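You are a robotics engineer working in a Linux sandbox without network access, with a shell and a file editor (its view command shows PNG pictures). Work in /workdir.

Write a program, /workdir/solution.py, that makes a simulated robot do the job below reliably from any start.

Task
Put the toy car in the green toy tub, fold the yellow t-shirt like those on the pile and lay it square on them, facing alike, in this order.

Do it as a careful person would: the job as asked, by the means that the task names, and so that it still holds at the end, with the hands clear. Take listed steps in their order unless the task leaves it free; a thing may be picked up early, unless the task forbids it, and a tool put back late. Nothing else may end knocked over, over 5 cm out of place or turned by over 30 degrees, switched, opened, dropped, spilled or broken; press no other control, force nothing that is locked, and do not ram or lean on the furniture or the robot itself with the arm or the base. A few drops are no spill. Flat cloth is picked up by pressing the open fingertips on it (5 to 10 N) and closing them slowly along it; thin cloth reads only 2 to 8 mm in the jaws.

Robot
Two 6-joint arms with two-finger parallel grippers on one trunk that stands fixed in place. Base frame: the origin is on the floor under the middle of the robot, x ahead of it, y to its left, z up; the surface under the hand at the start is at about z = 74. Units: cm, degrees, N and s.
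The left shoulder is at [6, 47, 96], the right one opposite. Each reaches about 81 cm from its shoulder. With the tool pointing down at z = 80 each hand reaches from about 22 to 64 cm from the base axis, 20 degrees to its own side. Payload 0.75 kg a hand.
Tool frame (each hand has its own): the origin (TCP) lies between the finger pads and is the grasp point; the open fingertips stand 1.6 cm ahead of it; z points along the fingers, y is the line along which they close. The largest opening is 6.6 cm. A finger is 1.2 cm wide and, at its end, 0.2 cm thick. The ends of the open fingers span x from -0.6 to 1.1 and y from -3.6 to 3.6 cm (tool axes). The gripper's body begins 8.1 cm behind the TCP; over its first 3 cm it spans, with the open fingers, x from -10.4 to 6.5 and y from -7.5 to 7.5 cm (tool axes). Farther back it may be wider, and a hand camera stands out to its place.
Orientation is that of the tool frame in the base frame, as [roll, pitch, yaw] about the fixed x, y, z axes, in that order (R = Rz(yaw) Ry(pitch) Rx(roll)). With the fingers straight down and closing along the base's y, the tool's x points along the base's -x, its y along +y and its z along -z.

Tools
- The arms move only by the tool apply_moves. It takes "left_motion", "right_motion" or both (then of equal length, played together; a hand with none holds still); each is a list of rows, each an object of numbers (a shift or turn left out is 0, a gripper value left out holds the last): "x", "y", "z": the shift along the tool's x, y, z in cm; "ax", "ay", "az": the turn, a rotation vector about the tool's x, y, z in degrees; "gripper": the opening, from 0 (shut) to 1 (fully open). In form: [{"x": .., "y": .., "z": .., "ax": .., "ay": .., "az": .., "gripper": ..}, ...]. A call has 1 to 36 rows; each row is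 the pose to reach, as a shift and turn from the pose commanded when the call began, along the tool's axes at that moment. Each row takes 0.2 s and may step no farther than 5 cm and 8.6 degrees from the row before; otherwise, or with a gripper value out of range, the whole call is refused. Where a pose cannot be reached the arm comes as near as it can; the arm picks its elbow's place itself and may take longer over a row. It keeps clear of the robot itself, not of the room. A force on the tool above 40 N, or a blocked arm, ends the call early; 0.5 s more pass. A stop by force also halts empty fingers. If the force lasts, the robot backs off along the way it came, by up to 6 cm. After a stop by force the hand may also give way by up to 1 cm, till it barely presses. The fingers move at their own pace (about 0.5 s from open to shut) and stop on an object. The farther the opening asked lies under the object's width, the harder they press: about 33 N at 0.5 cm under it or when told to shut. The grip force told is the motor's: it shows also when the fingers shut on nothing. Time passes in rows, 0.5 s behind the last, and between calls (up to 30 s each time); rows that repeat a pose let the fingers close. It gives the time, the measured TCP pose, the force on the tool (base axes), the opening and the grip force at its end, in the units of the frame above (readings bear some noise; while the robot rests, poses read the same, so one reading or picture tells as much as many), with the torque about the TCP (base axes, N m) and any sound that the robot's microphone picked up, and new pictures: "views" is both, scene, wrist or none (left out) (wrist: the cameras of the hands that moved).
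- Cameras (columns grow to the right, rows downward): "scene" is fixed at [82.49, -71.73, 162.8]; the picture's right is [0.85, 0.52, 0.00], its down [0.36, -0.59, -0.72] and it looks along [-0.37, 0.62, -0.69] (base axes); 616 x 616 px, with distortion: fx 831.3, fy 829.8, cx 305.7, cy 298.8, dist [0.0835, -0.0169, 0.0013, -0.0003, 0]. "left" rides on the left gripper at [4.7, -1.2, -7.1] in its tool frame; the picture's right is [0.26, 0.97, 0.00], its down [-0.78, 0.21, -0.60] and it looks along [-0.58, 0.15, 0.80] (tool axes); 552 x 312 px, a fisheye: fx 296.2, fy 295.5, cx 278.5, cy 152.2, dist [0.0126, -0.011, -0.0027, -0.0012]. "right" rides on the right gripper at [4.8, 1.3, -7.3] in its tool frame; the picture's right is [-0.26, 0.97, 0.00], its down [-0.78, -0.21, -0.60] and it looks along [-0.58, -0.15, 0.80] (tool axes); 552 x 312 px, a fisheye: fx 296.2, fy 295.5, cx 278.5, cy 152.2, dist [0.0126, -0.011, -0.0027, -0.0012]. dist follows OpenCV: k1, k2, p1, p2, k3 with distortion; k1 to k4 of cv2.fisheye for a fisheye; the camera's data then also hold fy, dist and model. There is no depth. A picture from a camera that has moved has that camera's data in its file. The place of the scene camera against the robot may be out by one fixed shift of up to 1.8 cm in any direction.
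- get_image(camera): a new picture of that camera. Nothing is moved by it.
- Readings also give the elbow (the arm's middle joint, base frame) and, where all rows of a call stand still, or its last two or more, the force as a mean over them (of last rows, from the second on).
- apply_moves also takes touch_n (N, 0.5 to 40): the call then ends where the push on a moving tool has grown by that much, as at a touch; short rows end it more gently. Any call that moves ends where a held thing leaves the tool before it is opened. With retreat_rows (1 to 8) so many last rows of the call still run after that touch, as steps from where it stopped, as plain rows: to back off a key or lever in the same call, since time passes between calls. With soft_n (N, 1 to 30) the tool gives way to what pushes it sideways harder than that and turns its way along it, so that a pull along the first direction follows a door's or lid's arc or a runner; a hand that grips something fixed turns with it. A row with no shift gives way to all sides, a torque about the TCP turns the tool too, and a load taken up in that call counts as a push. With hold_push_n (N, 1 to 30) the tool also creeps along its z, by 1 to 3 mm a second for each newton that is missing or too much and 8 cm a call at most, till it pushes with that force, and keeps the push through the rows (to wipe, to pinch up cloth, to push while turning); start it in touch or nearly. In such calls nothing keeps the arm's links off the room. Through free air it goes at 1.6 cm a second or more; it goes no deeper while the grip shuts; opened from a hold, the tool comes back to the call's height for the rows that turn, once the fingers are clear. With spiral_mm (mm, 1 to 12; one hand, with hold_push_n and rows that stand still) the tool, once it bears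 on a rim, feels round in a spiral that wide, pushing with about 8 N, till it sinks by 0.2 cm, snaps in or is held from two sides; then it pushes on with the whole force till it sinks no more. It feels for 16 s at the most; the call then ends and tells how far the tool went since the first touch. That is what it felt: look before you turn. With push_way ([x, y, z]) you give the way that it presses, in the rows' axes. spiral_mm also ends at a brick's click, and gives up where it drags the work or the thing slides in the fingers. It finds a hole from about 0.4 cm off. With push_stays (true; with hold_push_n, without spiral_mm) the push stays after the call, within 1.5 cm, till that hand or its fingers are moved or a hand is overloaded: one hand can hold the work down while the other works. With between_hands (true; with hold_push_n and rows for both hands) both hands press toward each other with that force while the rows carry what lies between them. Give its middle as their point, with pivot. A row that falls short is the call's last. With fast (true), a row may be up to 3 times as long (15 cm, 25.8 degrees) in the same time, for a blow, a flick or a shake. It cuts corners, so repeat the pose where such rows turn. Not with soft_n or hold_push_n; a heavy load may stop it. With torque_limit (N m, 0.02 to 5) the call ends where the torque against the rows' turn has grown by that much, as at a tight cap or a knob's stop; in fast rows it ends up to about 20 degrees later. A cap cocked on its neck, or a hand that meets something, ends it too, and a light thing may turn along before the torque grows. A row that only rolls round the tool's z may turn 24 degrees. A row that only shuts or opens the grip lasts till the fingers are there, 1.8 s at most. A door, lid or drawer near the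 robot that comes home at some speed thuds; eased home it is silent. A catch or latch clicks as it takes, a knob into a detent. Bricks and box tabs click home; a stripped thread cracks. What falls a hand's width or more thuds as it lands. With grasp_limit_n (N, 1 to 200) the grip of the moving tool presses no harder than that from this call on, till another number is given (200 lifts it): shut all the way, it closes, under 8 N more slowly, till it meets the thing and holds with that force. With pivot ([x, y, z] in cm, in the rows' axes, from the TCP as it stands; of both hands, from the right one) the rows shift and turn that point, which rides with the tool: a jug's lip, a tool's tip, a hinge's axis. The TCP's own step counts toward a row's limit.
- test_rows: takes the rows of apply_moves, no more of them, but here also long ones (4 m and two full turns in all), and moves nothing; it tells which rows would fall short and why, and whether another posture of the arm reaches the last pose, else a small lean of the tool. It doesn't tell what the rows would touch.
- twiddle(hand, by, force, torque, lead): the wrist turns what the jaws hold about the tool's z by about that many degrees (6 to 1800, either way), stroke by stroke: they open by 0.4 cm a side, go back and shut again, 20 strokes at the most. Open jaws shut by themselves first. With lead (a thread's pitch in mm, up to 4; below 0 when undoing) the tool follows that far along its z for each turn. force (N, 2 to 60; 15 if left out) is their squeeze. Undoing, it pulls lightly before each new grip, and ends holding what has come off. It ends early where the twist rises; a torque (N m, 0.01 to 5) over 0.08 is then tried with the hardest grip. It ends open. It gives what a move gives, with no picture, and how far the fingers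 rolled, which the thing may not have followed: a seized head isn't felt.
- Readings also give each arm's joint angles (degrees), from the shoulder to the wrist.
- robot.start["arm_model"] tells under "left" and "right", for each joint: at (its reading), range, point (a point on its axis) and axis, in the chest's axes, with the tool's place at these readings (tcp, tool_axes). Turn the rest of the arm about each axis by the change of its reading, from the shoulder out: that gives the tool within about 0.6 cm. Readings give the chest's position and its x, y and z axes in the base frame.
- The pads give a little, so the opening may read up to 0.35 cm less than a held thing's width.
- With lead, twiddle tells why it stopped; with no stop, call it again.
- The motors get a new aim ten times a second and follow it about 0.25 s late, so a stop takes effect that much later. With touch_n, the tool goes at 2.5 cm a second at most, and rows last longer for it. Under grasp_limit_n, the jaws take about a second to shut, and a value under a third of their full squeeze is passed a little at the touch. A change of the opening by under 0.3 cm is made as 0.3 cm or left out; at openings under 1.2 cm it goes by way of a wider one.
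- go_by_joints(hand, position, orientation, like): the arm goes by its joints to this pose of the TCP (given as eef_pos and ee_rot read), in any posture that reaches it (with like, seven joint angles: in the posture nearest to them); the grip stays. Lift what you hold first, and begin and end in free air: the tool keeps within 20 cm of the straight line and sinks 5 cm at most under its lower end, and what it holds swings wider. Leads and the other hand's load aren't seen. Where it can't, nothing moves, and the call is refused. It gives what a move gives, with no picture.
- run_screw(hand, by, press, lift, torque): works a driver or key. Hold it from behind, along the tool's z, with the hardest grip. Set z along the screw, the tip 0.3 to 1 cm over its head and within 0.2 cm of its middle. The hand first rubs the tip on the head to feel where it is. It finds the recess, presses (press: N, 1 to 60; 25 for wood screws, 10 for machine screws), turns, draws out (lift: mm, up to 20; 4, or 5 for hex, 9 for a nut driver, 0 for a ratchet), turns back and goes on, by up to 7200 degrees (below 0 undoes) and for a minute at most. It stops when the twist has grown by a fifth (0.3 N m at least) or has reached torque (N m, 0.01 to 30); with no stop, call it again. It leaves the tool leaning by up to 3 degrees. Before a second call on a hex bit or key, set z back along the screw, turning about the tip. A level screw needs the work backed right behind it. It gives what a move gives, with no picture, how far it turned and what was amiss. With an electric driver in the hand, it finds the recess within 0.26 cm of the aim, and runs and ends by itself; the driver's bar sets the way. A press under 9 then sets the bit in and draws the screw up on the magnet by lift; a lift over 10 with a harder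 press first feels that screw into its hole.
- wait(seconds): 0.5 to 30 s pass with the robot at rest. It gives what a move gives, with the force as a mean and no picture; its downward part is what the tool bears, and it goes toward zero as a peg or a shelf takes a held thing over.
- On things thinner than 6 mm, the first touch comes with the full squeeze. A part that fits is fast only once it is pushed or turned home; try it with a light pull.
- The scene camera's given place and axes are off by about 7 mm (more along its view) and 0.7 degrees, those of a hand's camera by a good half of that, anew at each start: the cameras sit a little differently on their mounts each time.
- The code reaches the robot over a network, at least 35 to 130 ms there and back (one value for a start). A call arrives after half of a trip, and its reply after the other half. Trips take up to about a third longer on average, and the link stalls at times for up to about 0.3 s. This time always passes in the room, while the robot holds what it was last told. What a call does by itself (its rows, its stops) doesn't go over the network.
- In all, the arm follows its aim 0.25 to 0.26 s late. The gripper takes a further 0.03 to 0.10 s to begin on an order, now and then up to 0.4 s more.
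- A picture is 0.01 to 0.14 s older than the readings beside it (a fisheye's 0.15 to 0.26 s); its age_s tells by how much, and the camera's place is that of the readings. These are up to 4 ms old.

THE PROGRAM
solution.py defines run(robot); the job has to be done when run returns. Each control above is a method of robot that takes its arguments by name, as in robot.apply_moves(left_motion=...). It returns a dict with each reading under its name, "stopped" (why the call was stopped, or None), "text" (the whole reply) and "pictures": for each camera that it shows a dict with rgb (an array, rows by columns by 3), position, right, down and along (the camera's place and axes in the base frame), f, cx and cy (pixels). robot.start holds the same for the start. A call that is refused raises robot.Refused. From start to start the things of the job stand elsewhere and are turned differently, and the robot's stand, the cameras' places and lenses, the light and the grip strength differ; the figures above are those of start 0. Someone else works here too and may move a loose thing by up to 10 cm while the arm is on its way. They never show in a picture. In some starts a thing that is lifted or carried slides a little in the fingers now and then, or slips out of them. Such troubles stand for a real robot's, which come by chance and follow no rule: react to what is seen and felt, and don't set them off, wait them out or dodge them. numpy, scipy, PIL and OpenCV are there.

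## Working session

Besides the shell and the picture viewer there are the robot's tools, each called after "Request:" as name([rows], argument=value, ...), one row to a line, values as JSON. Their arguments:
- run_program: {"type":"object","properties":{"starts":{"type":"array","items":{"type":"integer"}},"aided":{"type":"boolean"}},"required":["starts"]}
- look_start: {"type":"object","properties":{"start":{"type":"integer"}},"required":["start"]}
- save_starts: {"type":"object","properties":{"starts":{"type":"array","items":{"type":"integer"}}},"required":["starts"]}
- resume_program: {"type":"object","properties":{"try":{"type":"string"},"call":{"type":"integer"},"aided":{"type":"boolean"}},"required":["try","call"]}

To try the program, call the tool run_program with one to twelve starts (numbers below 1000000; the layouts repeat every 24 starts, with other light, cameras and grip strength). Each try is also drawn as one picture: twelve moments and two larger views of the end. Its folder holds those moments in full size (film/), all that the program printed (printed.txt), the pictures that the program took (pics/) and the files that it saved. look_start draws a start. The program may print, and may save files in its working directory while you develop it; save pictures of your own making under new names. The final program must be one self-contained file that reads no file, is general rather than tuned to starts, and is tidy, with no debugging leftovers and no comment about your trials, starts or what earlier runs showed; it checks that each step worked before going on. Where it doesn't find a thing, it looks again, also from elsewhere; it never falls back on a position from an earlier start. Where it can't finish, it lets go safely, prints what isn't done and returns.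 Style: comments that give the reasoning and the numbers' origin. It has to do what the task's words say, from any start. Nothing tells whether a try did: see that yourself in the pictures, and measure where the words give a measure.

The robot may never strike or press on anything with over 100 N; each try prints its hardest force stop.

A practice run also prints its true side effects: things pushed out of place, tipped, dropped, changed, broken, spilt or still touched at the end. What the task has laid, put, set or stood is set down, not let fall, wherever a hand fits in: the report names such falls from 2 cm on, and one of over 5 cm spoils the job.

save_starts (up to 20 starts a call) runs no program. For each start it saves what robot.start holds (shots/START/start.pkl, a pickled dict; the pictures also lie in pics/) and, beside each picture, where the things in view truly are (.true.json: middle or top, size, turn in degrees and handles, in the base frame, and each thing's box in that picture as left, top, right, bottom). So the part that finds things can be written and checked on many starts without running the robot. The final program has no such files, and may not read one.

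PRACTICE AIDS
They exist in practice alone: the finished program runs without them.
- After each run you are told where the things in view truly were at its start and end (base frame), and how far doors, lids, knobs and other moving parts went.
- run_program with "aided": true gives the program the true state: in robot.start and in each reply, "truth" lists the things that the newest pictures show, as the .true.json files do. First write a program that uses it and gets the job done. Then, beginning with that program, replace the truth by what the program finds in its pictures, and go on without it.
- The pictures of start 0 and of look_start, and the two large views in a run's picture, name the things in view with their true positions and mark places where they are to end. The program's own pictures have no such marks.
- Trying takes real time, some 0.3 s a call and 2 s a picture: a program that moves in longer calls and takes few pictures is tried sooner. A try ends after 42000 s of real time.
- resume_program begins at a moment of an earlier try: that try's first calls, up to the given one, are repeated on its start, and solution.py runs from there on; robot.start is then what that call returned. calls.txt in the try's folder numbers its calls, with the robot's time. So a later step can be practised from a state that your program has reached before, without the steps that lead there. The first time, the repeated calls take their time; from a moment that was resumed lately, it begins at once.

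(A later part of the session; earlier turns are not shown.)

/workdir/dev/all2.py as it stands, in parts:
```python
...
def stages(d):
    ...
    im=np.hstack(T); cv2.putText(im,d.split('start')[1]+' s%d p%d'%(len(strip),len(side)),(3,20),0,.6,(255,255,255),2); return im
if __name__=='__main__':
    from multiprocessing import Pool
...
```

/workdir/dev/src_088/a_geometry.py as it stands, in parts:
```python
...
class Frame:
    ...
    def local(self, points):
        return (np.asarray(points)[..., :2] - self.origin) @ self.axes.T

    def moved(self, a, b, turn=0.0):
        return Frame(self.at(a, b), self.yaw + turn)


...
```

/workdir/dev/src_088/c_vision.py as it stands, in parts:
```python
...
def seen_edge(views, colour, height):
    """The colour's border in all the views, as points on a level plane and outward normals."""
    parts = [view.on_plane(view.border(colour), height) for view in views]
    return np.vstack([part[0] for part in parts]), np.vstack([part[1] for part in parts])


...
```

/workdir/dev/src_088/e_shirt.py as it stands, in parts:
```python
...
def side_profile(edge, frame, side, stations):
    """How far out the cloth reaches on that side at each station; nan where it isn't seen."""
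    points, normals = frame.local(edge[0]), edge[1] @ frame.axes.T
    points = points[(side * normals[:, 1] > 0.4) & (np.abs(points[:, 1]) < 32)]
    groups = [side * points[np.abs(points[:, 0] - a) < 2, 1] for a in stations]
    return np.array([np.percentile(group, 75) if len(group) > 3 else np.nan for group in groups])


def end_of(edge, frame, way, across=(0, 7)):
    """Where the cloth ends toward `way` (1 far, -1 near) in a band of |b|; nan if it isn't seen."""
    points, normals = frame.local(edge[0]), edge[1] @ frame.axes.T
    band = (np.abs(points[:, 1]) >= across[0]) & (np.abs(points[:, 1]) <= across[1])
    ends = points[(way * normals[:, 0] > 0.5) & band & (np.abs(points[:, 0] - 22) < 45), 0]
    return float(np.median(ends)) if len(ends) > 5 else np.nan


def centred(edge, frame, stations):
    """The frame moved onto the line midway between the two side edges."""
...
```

View /workdir/dev/s.jpg

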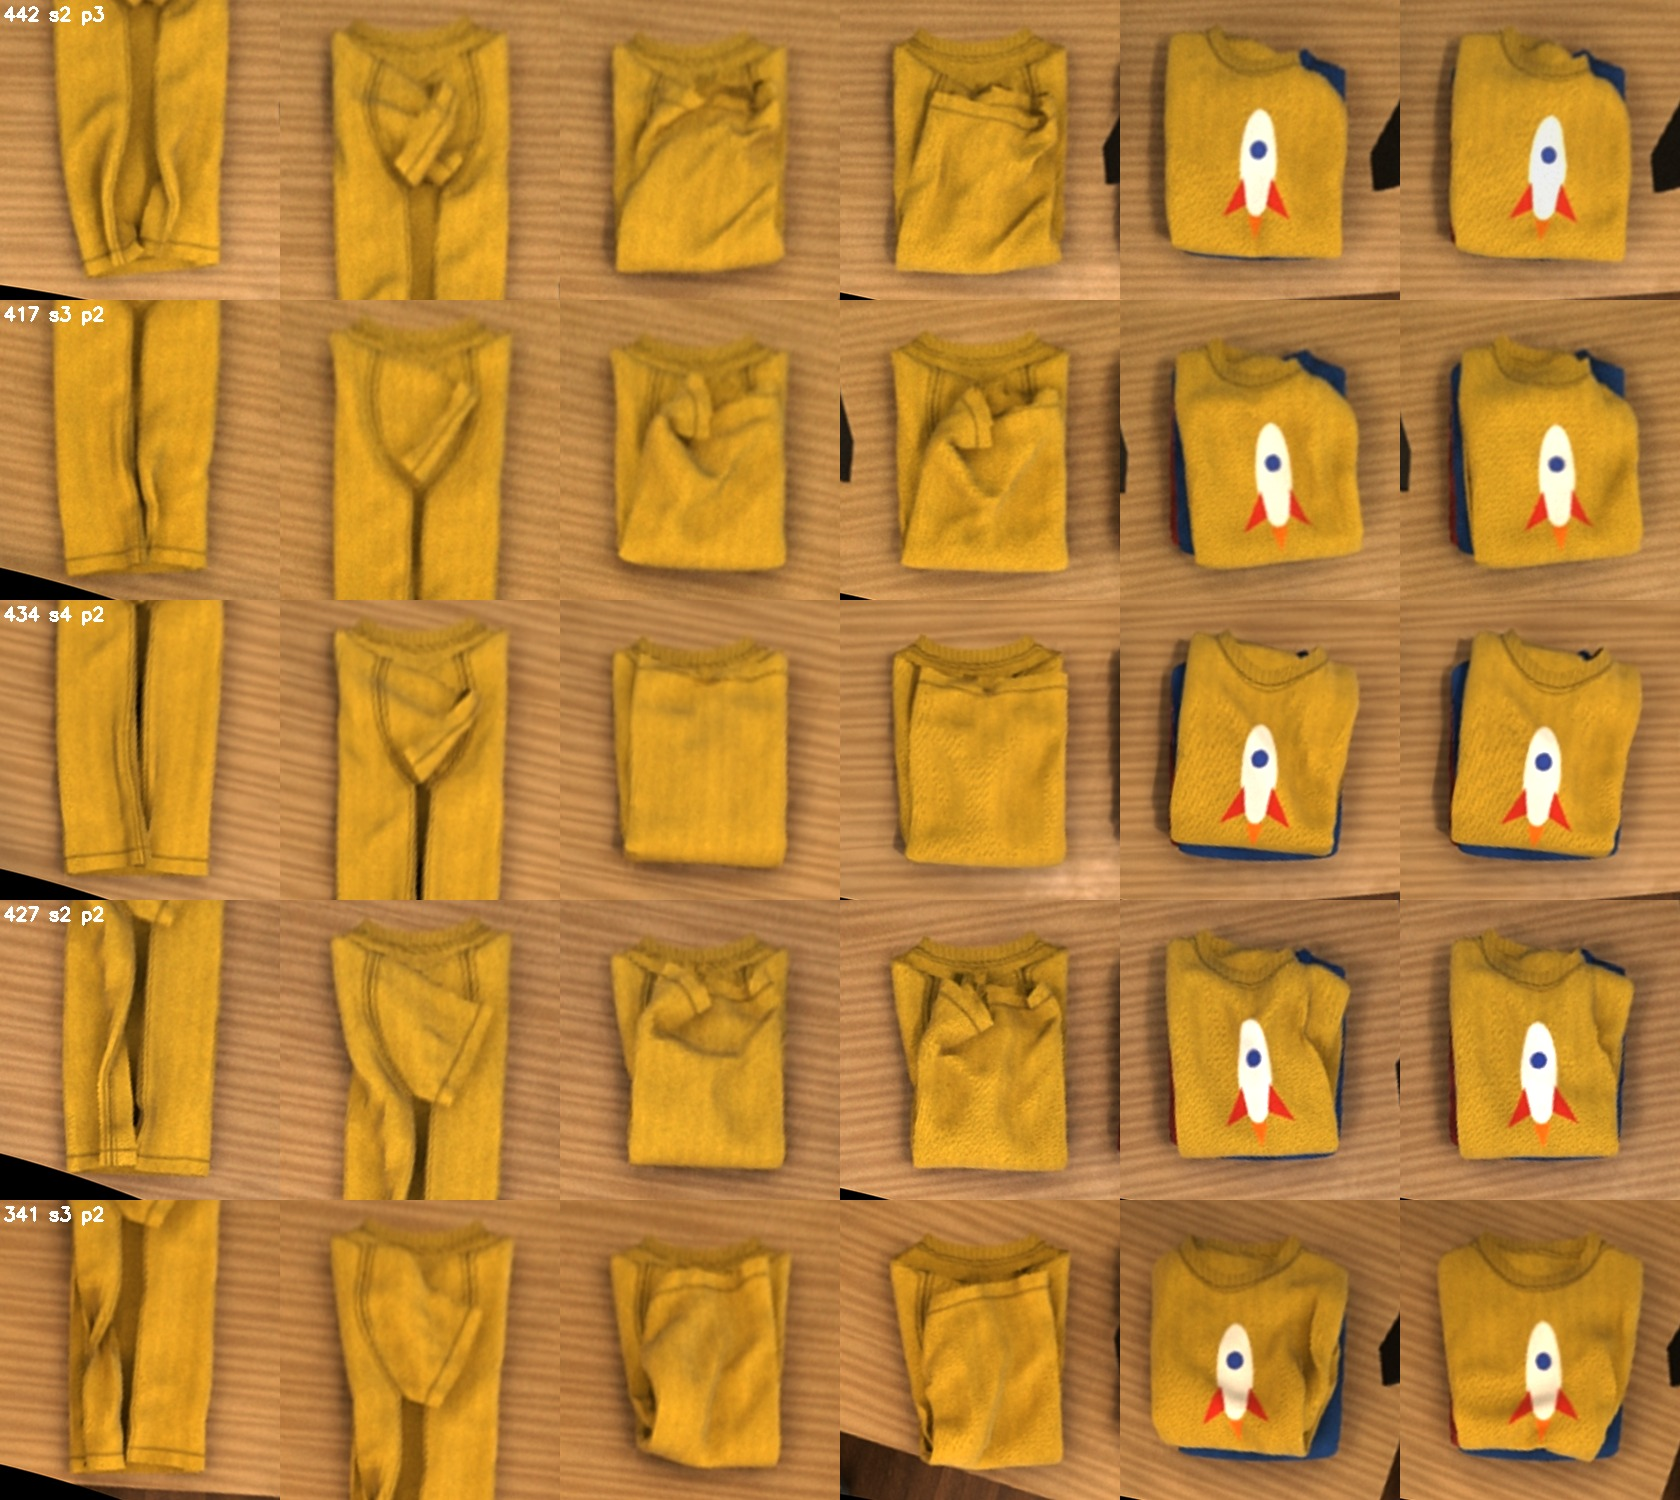

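```bash
cd /workdir && cat > dev/pk.py <<'E'
"""pk.py runs... : strip's hem end | packet before the scoop, for each try"""
import sys,glob,cv2,numpy as np,pickle
sys.path.insert(0,'/workdir/dev'); import meas,all2
def one(d):
    pile,strip,pk,side,laid=all2.stages(d)
    o=strip[-1]; a=meas.top(o[1],o[2].moved(-9,0),74.6,(-14,14,-11,11),.135)[0]
    o=pk[0]; b=meas.top(o[1],o[2],75.5,(-14,14,-11,11),.135)[0]
    im=np.hstack([a,b]); s=int(d.split('start')[1]); cv2.putText(im,'%d L%d'%(s,s%24),(3,14),0,.5,(255,255,255),2); return s,im
if __name__=='__main__':
    from multiprocessing import Pool
    ds=[d for r in sys.argv[1:] for d in sorted(glob.glob(f'/workdir/keep/{r}_start*'))]
    T=[im for s,im in sorted(Pool(2).map(one,ds),key=lambda o:(o[0]%24,o[0]))]
    while len(T)%6: T.append(T[0]*0)
    cv2.imwrite('/workdir/dev/s.jpg',np.vstack([np.hstack(T[i:i+6]) for i in range(0,len(T),6)]),[1,92])
E
OMP_NUM_THREADS=1 python3 dev/pk.py 086 087 088 089; ls keep/089_start437 | grep left.png; python3 - <<'E'
import cv2,glob,numpy as np
fs=sorted(glob.glob('/workdir/keep/089_start437/*_left.png'))[3:]
T=[cv2.putText(cv2.imread(f),f[-12:-9],(3,20),0,.7,(255,255,255),2) for f in fs]
while len(T)%3: T.append(T[0]*0)
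cv2.imwrite('/workdir/dev/s1.jpg',np.vstack([np.hstack(T[i:i+3]) for i in range(0,len(T),3)]))
E
```

```text
000_left.png
013_left.png
016_left.png
019_left.png
021_left.png
024_left.png
027_left.png
037_left.png
039_left.png
041_left.png
044_left.png
054_left.png
056_left.png
058_left.png
061_left.png
089_left.png
092_left.png
```

View /workdir/dev/s.jpg

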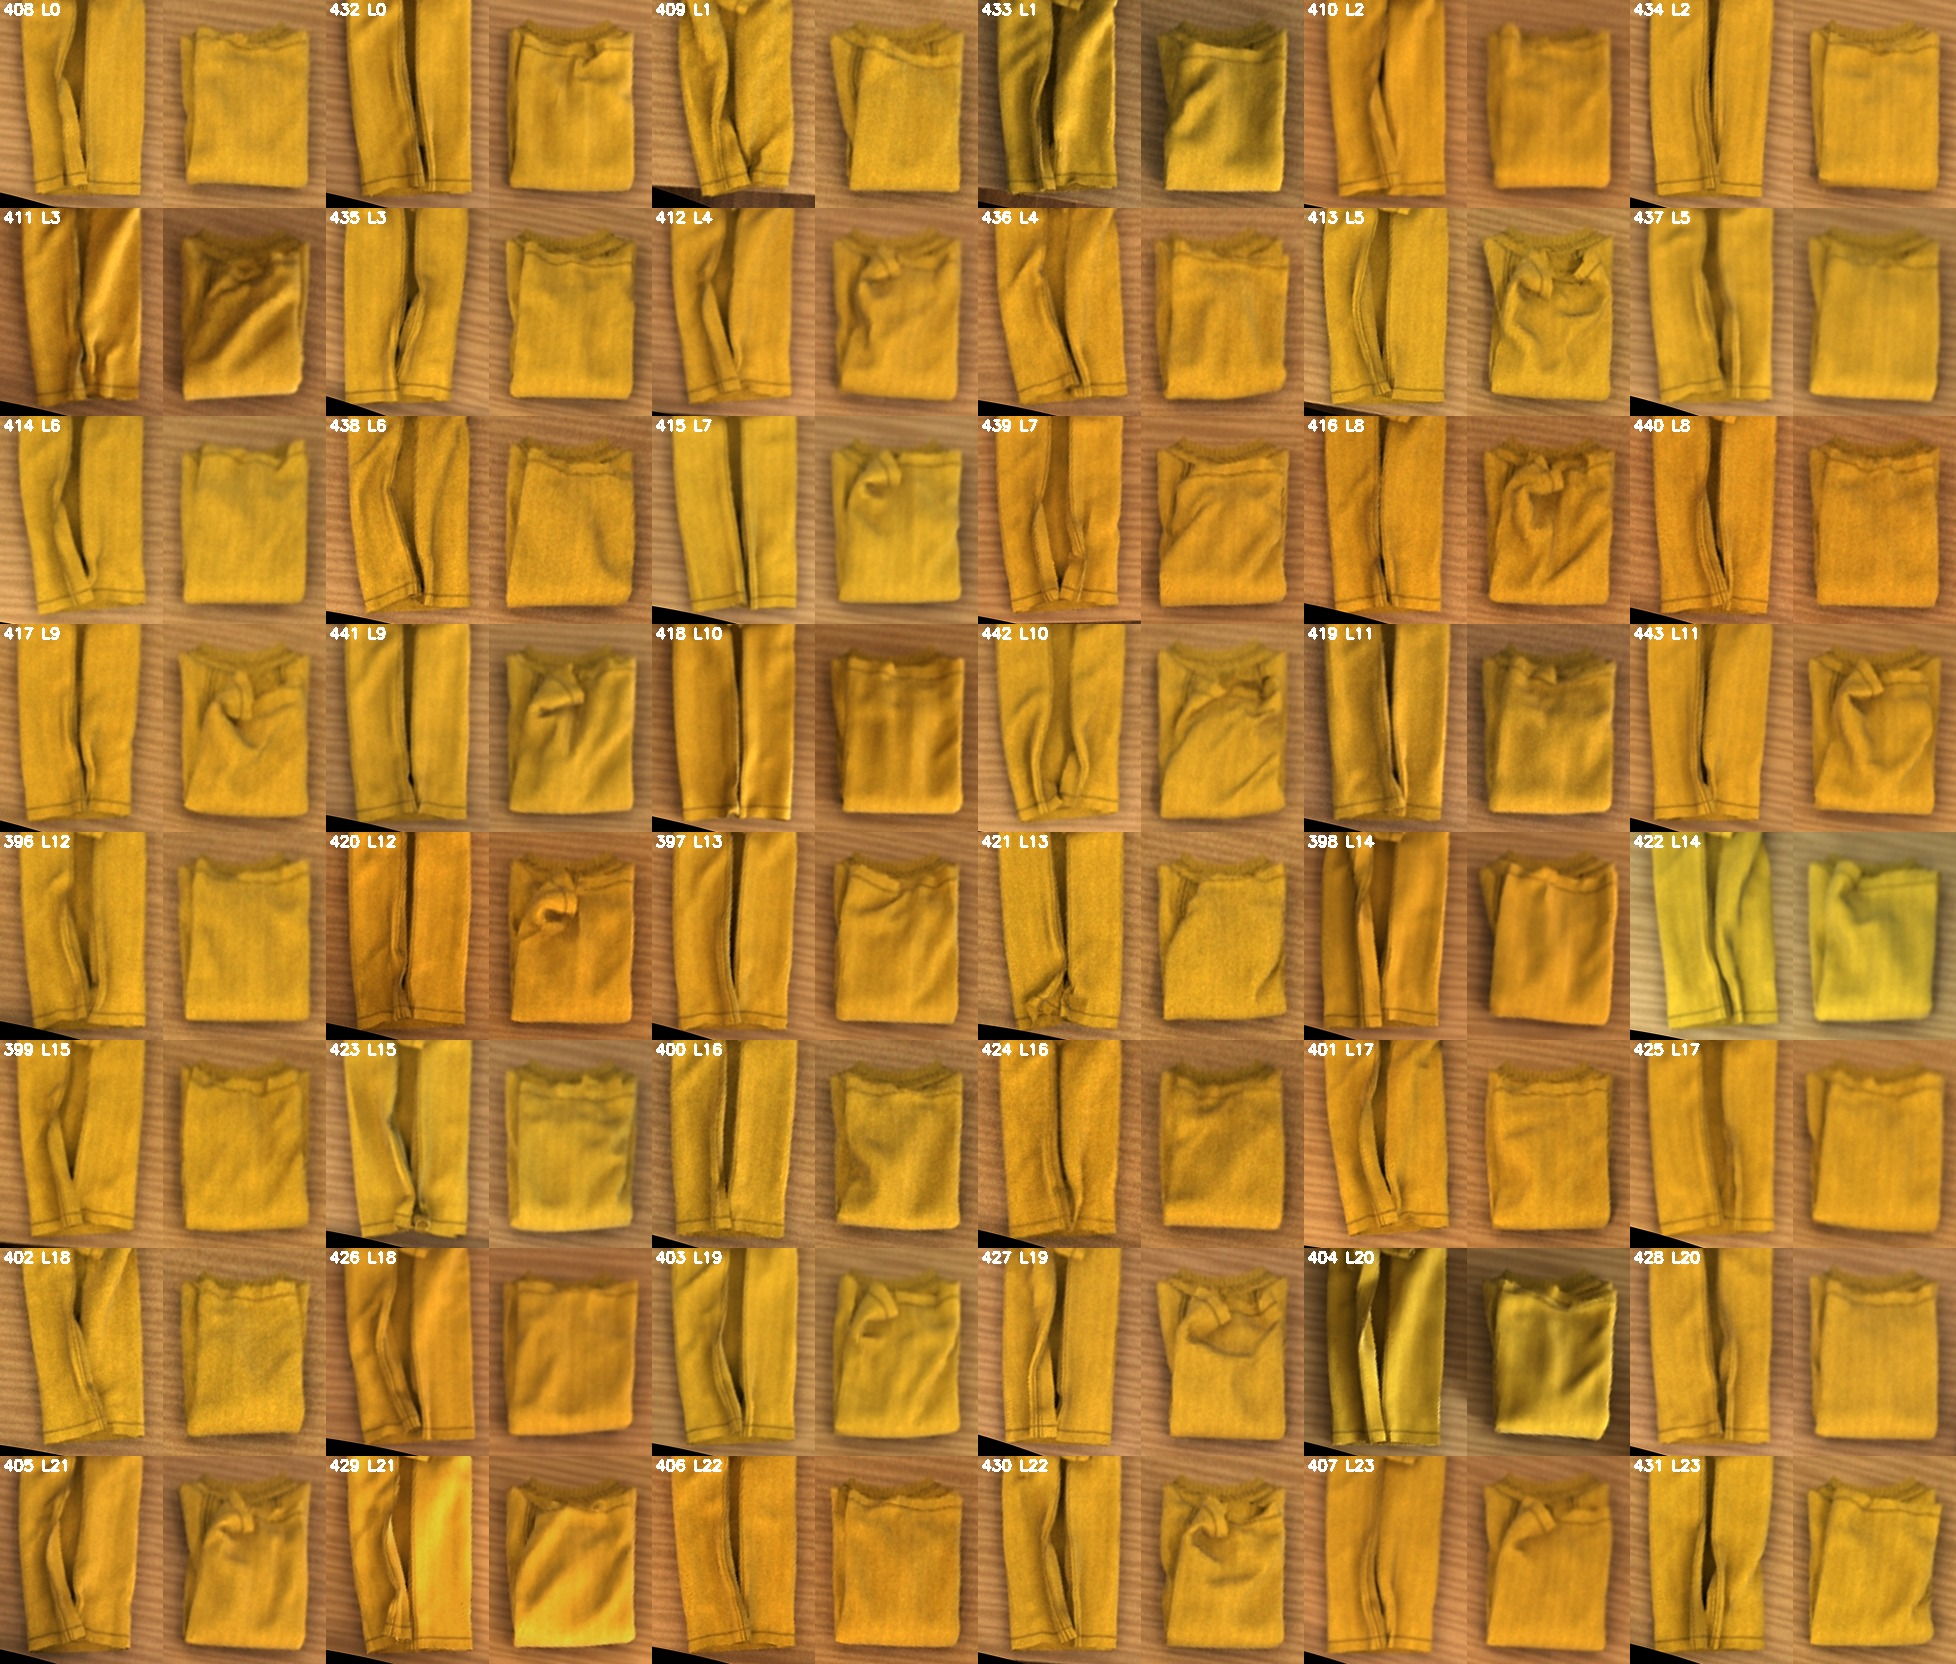

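View /workdir/dev/s1.jpg

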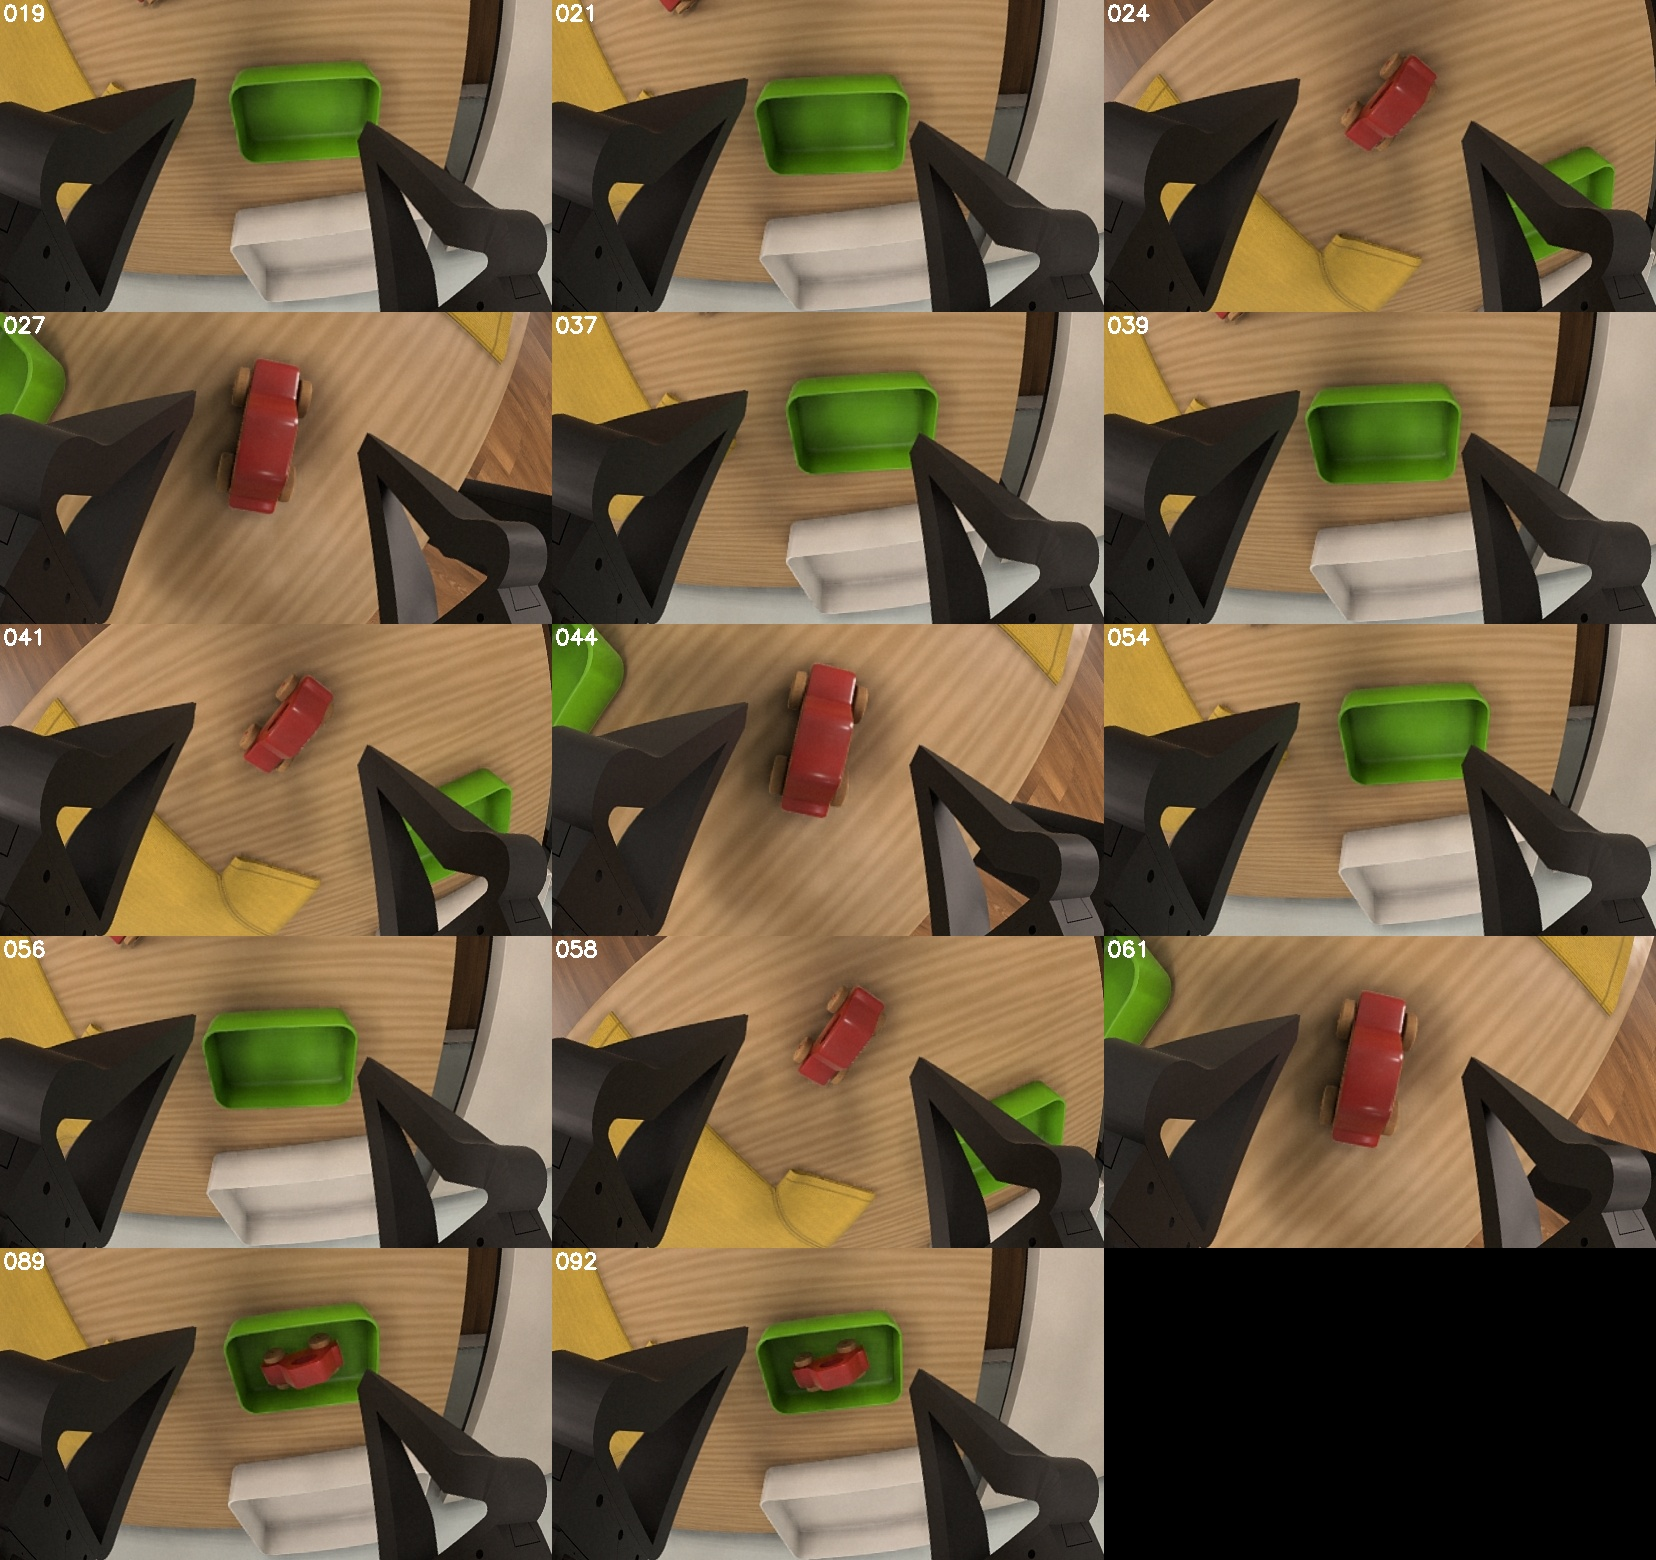

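```bash
cd /workdir && OMP_NUM_THREADS=1 python3 dev/pk.py 076 079 080 082; cp dev/s.jpg dev/s1.jpg; cat > dev/wing.py <<'E'
import sys,glob,numpy as np,pickle
sys.path.insert(0,'/workdir/dev'); import meas,all2
S=meas.S
def one(d):
    try:
        pile,strip,pk,side,laid=all2.stages(d); i,v,fr,L,W=strip[-1]
        e=S.seen_edge([v],'yellow',S.CLOTH+.2); st=S.centred(e,fr.moved(-L/2,0),S.STATIONS); st=st.moved(S.end_of(e,st,-1,(0,4)),0)
        p=[S.side_profile(e,st,s,[2,8,14,20]) for s in (1,-1)]
        P=st.local(e[0]); N=e[1]@st.axes.T; m=(N[:,0]<-.5)&(np.abs(P[:,0])<4)&(np.abs(P[:,1])<6.5); sl=np.degrees(np.arctan(np.polyfit(P[m,1],P[m,0],1)[0]))
        return int(d.split('start')[1]),dict(l=p[0],r=p[1],slope=sl,o=st.origin,yaw=st.yaw,n=v.n)
    except Exception as x: return int(d.split('start')[1]),None
if __name__=='__main__':
    from multiprocessing import Pool
    ds=[d for r in sys.argv[1:] for d in sorted(glob.glob(f'/workdir/keep/{r}_start*'))]
    pickle.dump(dict(Pool(2).map(one,ds)),open('/workdir/dev/wing.pkl','wb'))
E
OMP_NUM_THREADS=1 python3 dev/wing.py 076 079 080 082 086 087 088 089
```

```text
(no output)
```

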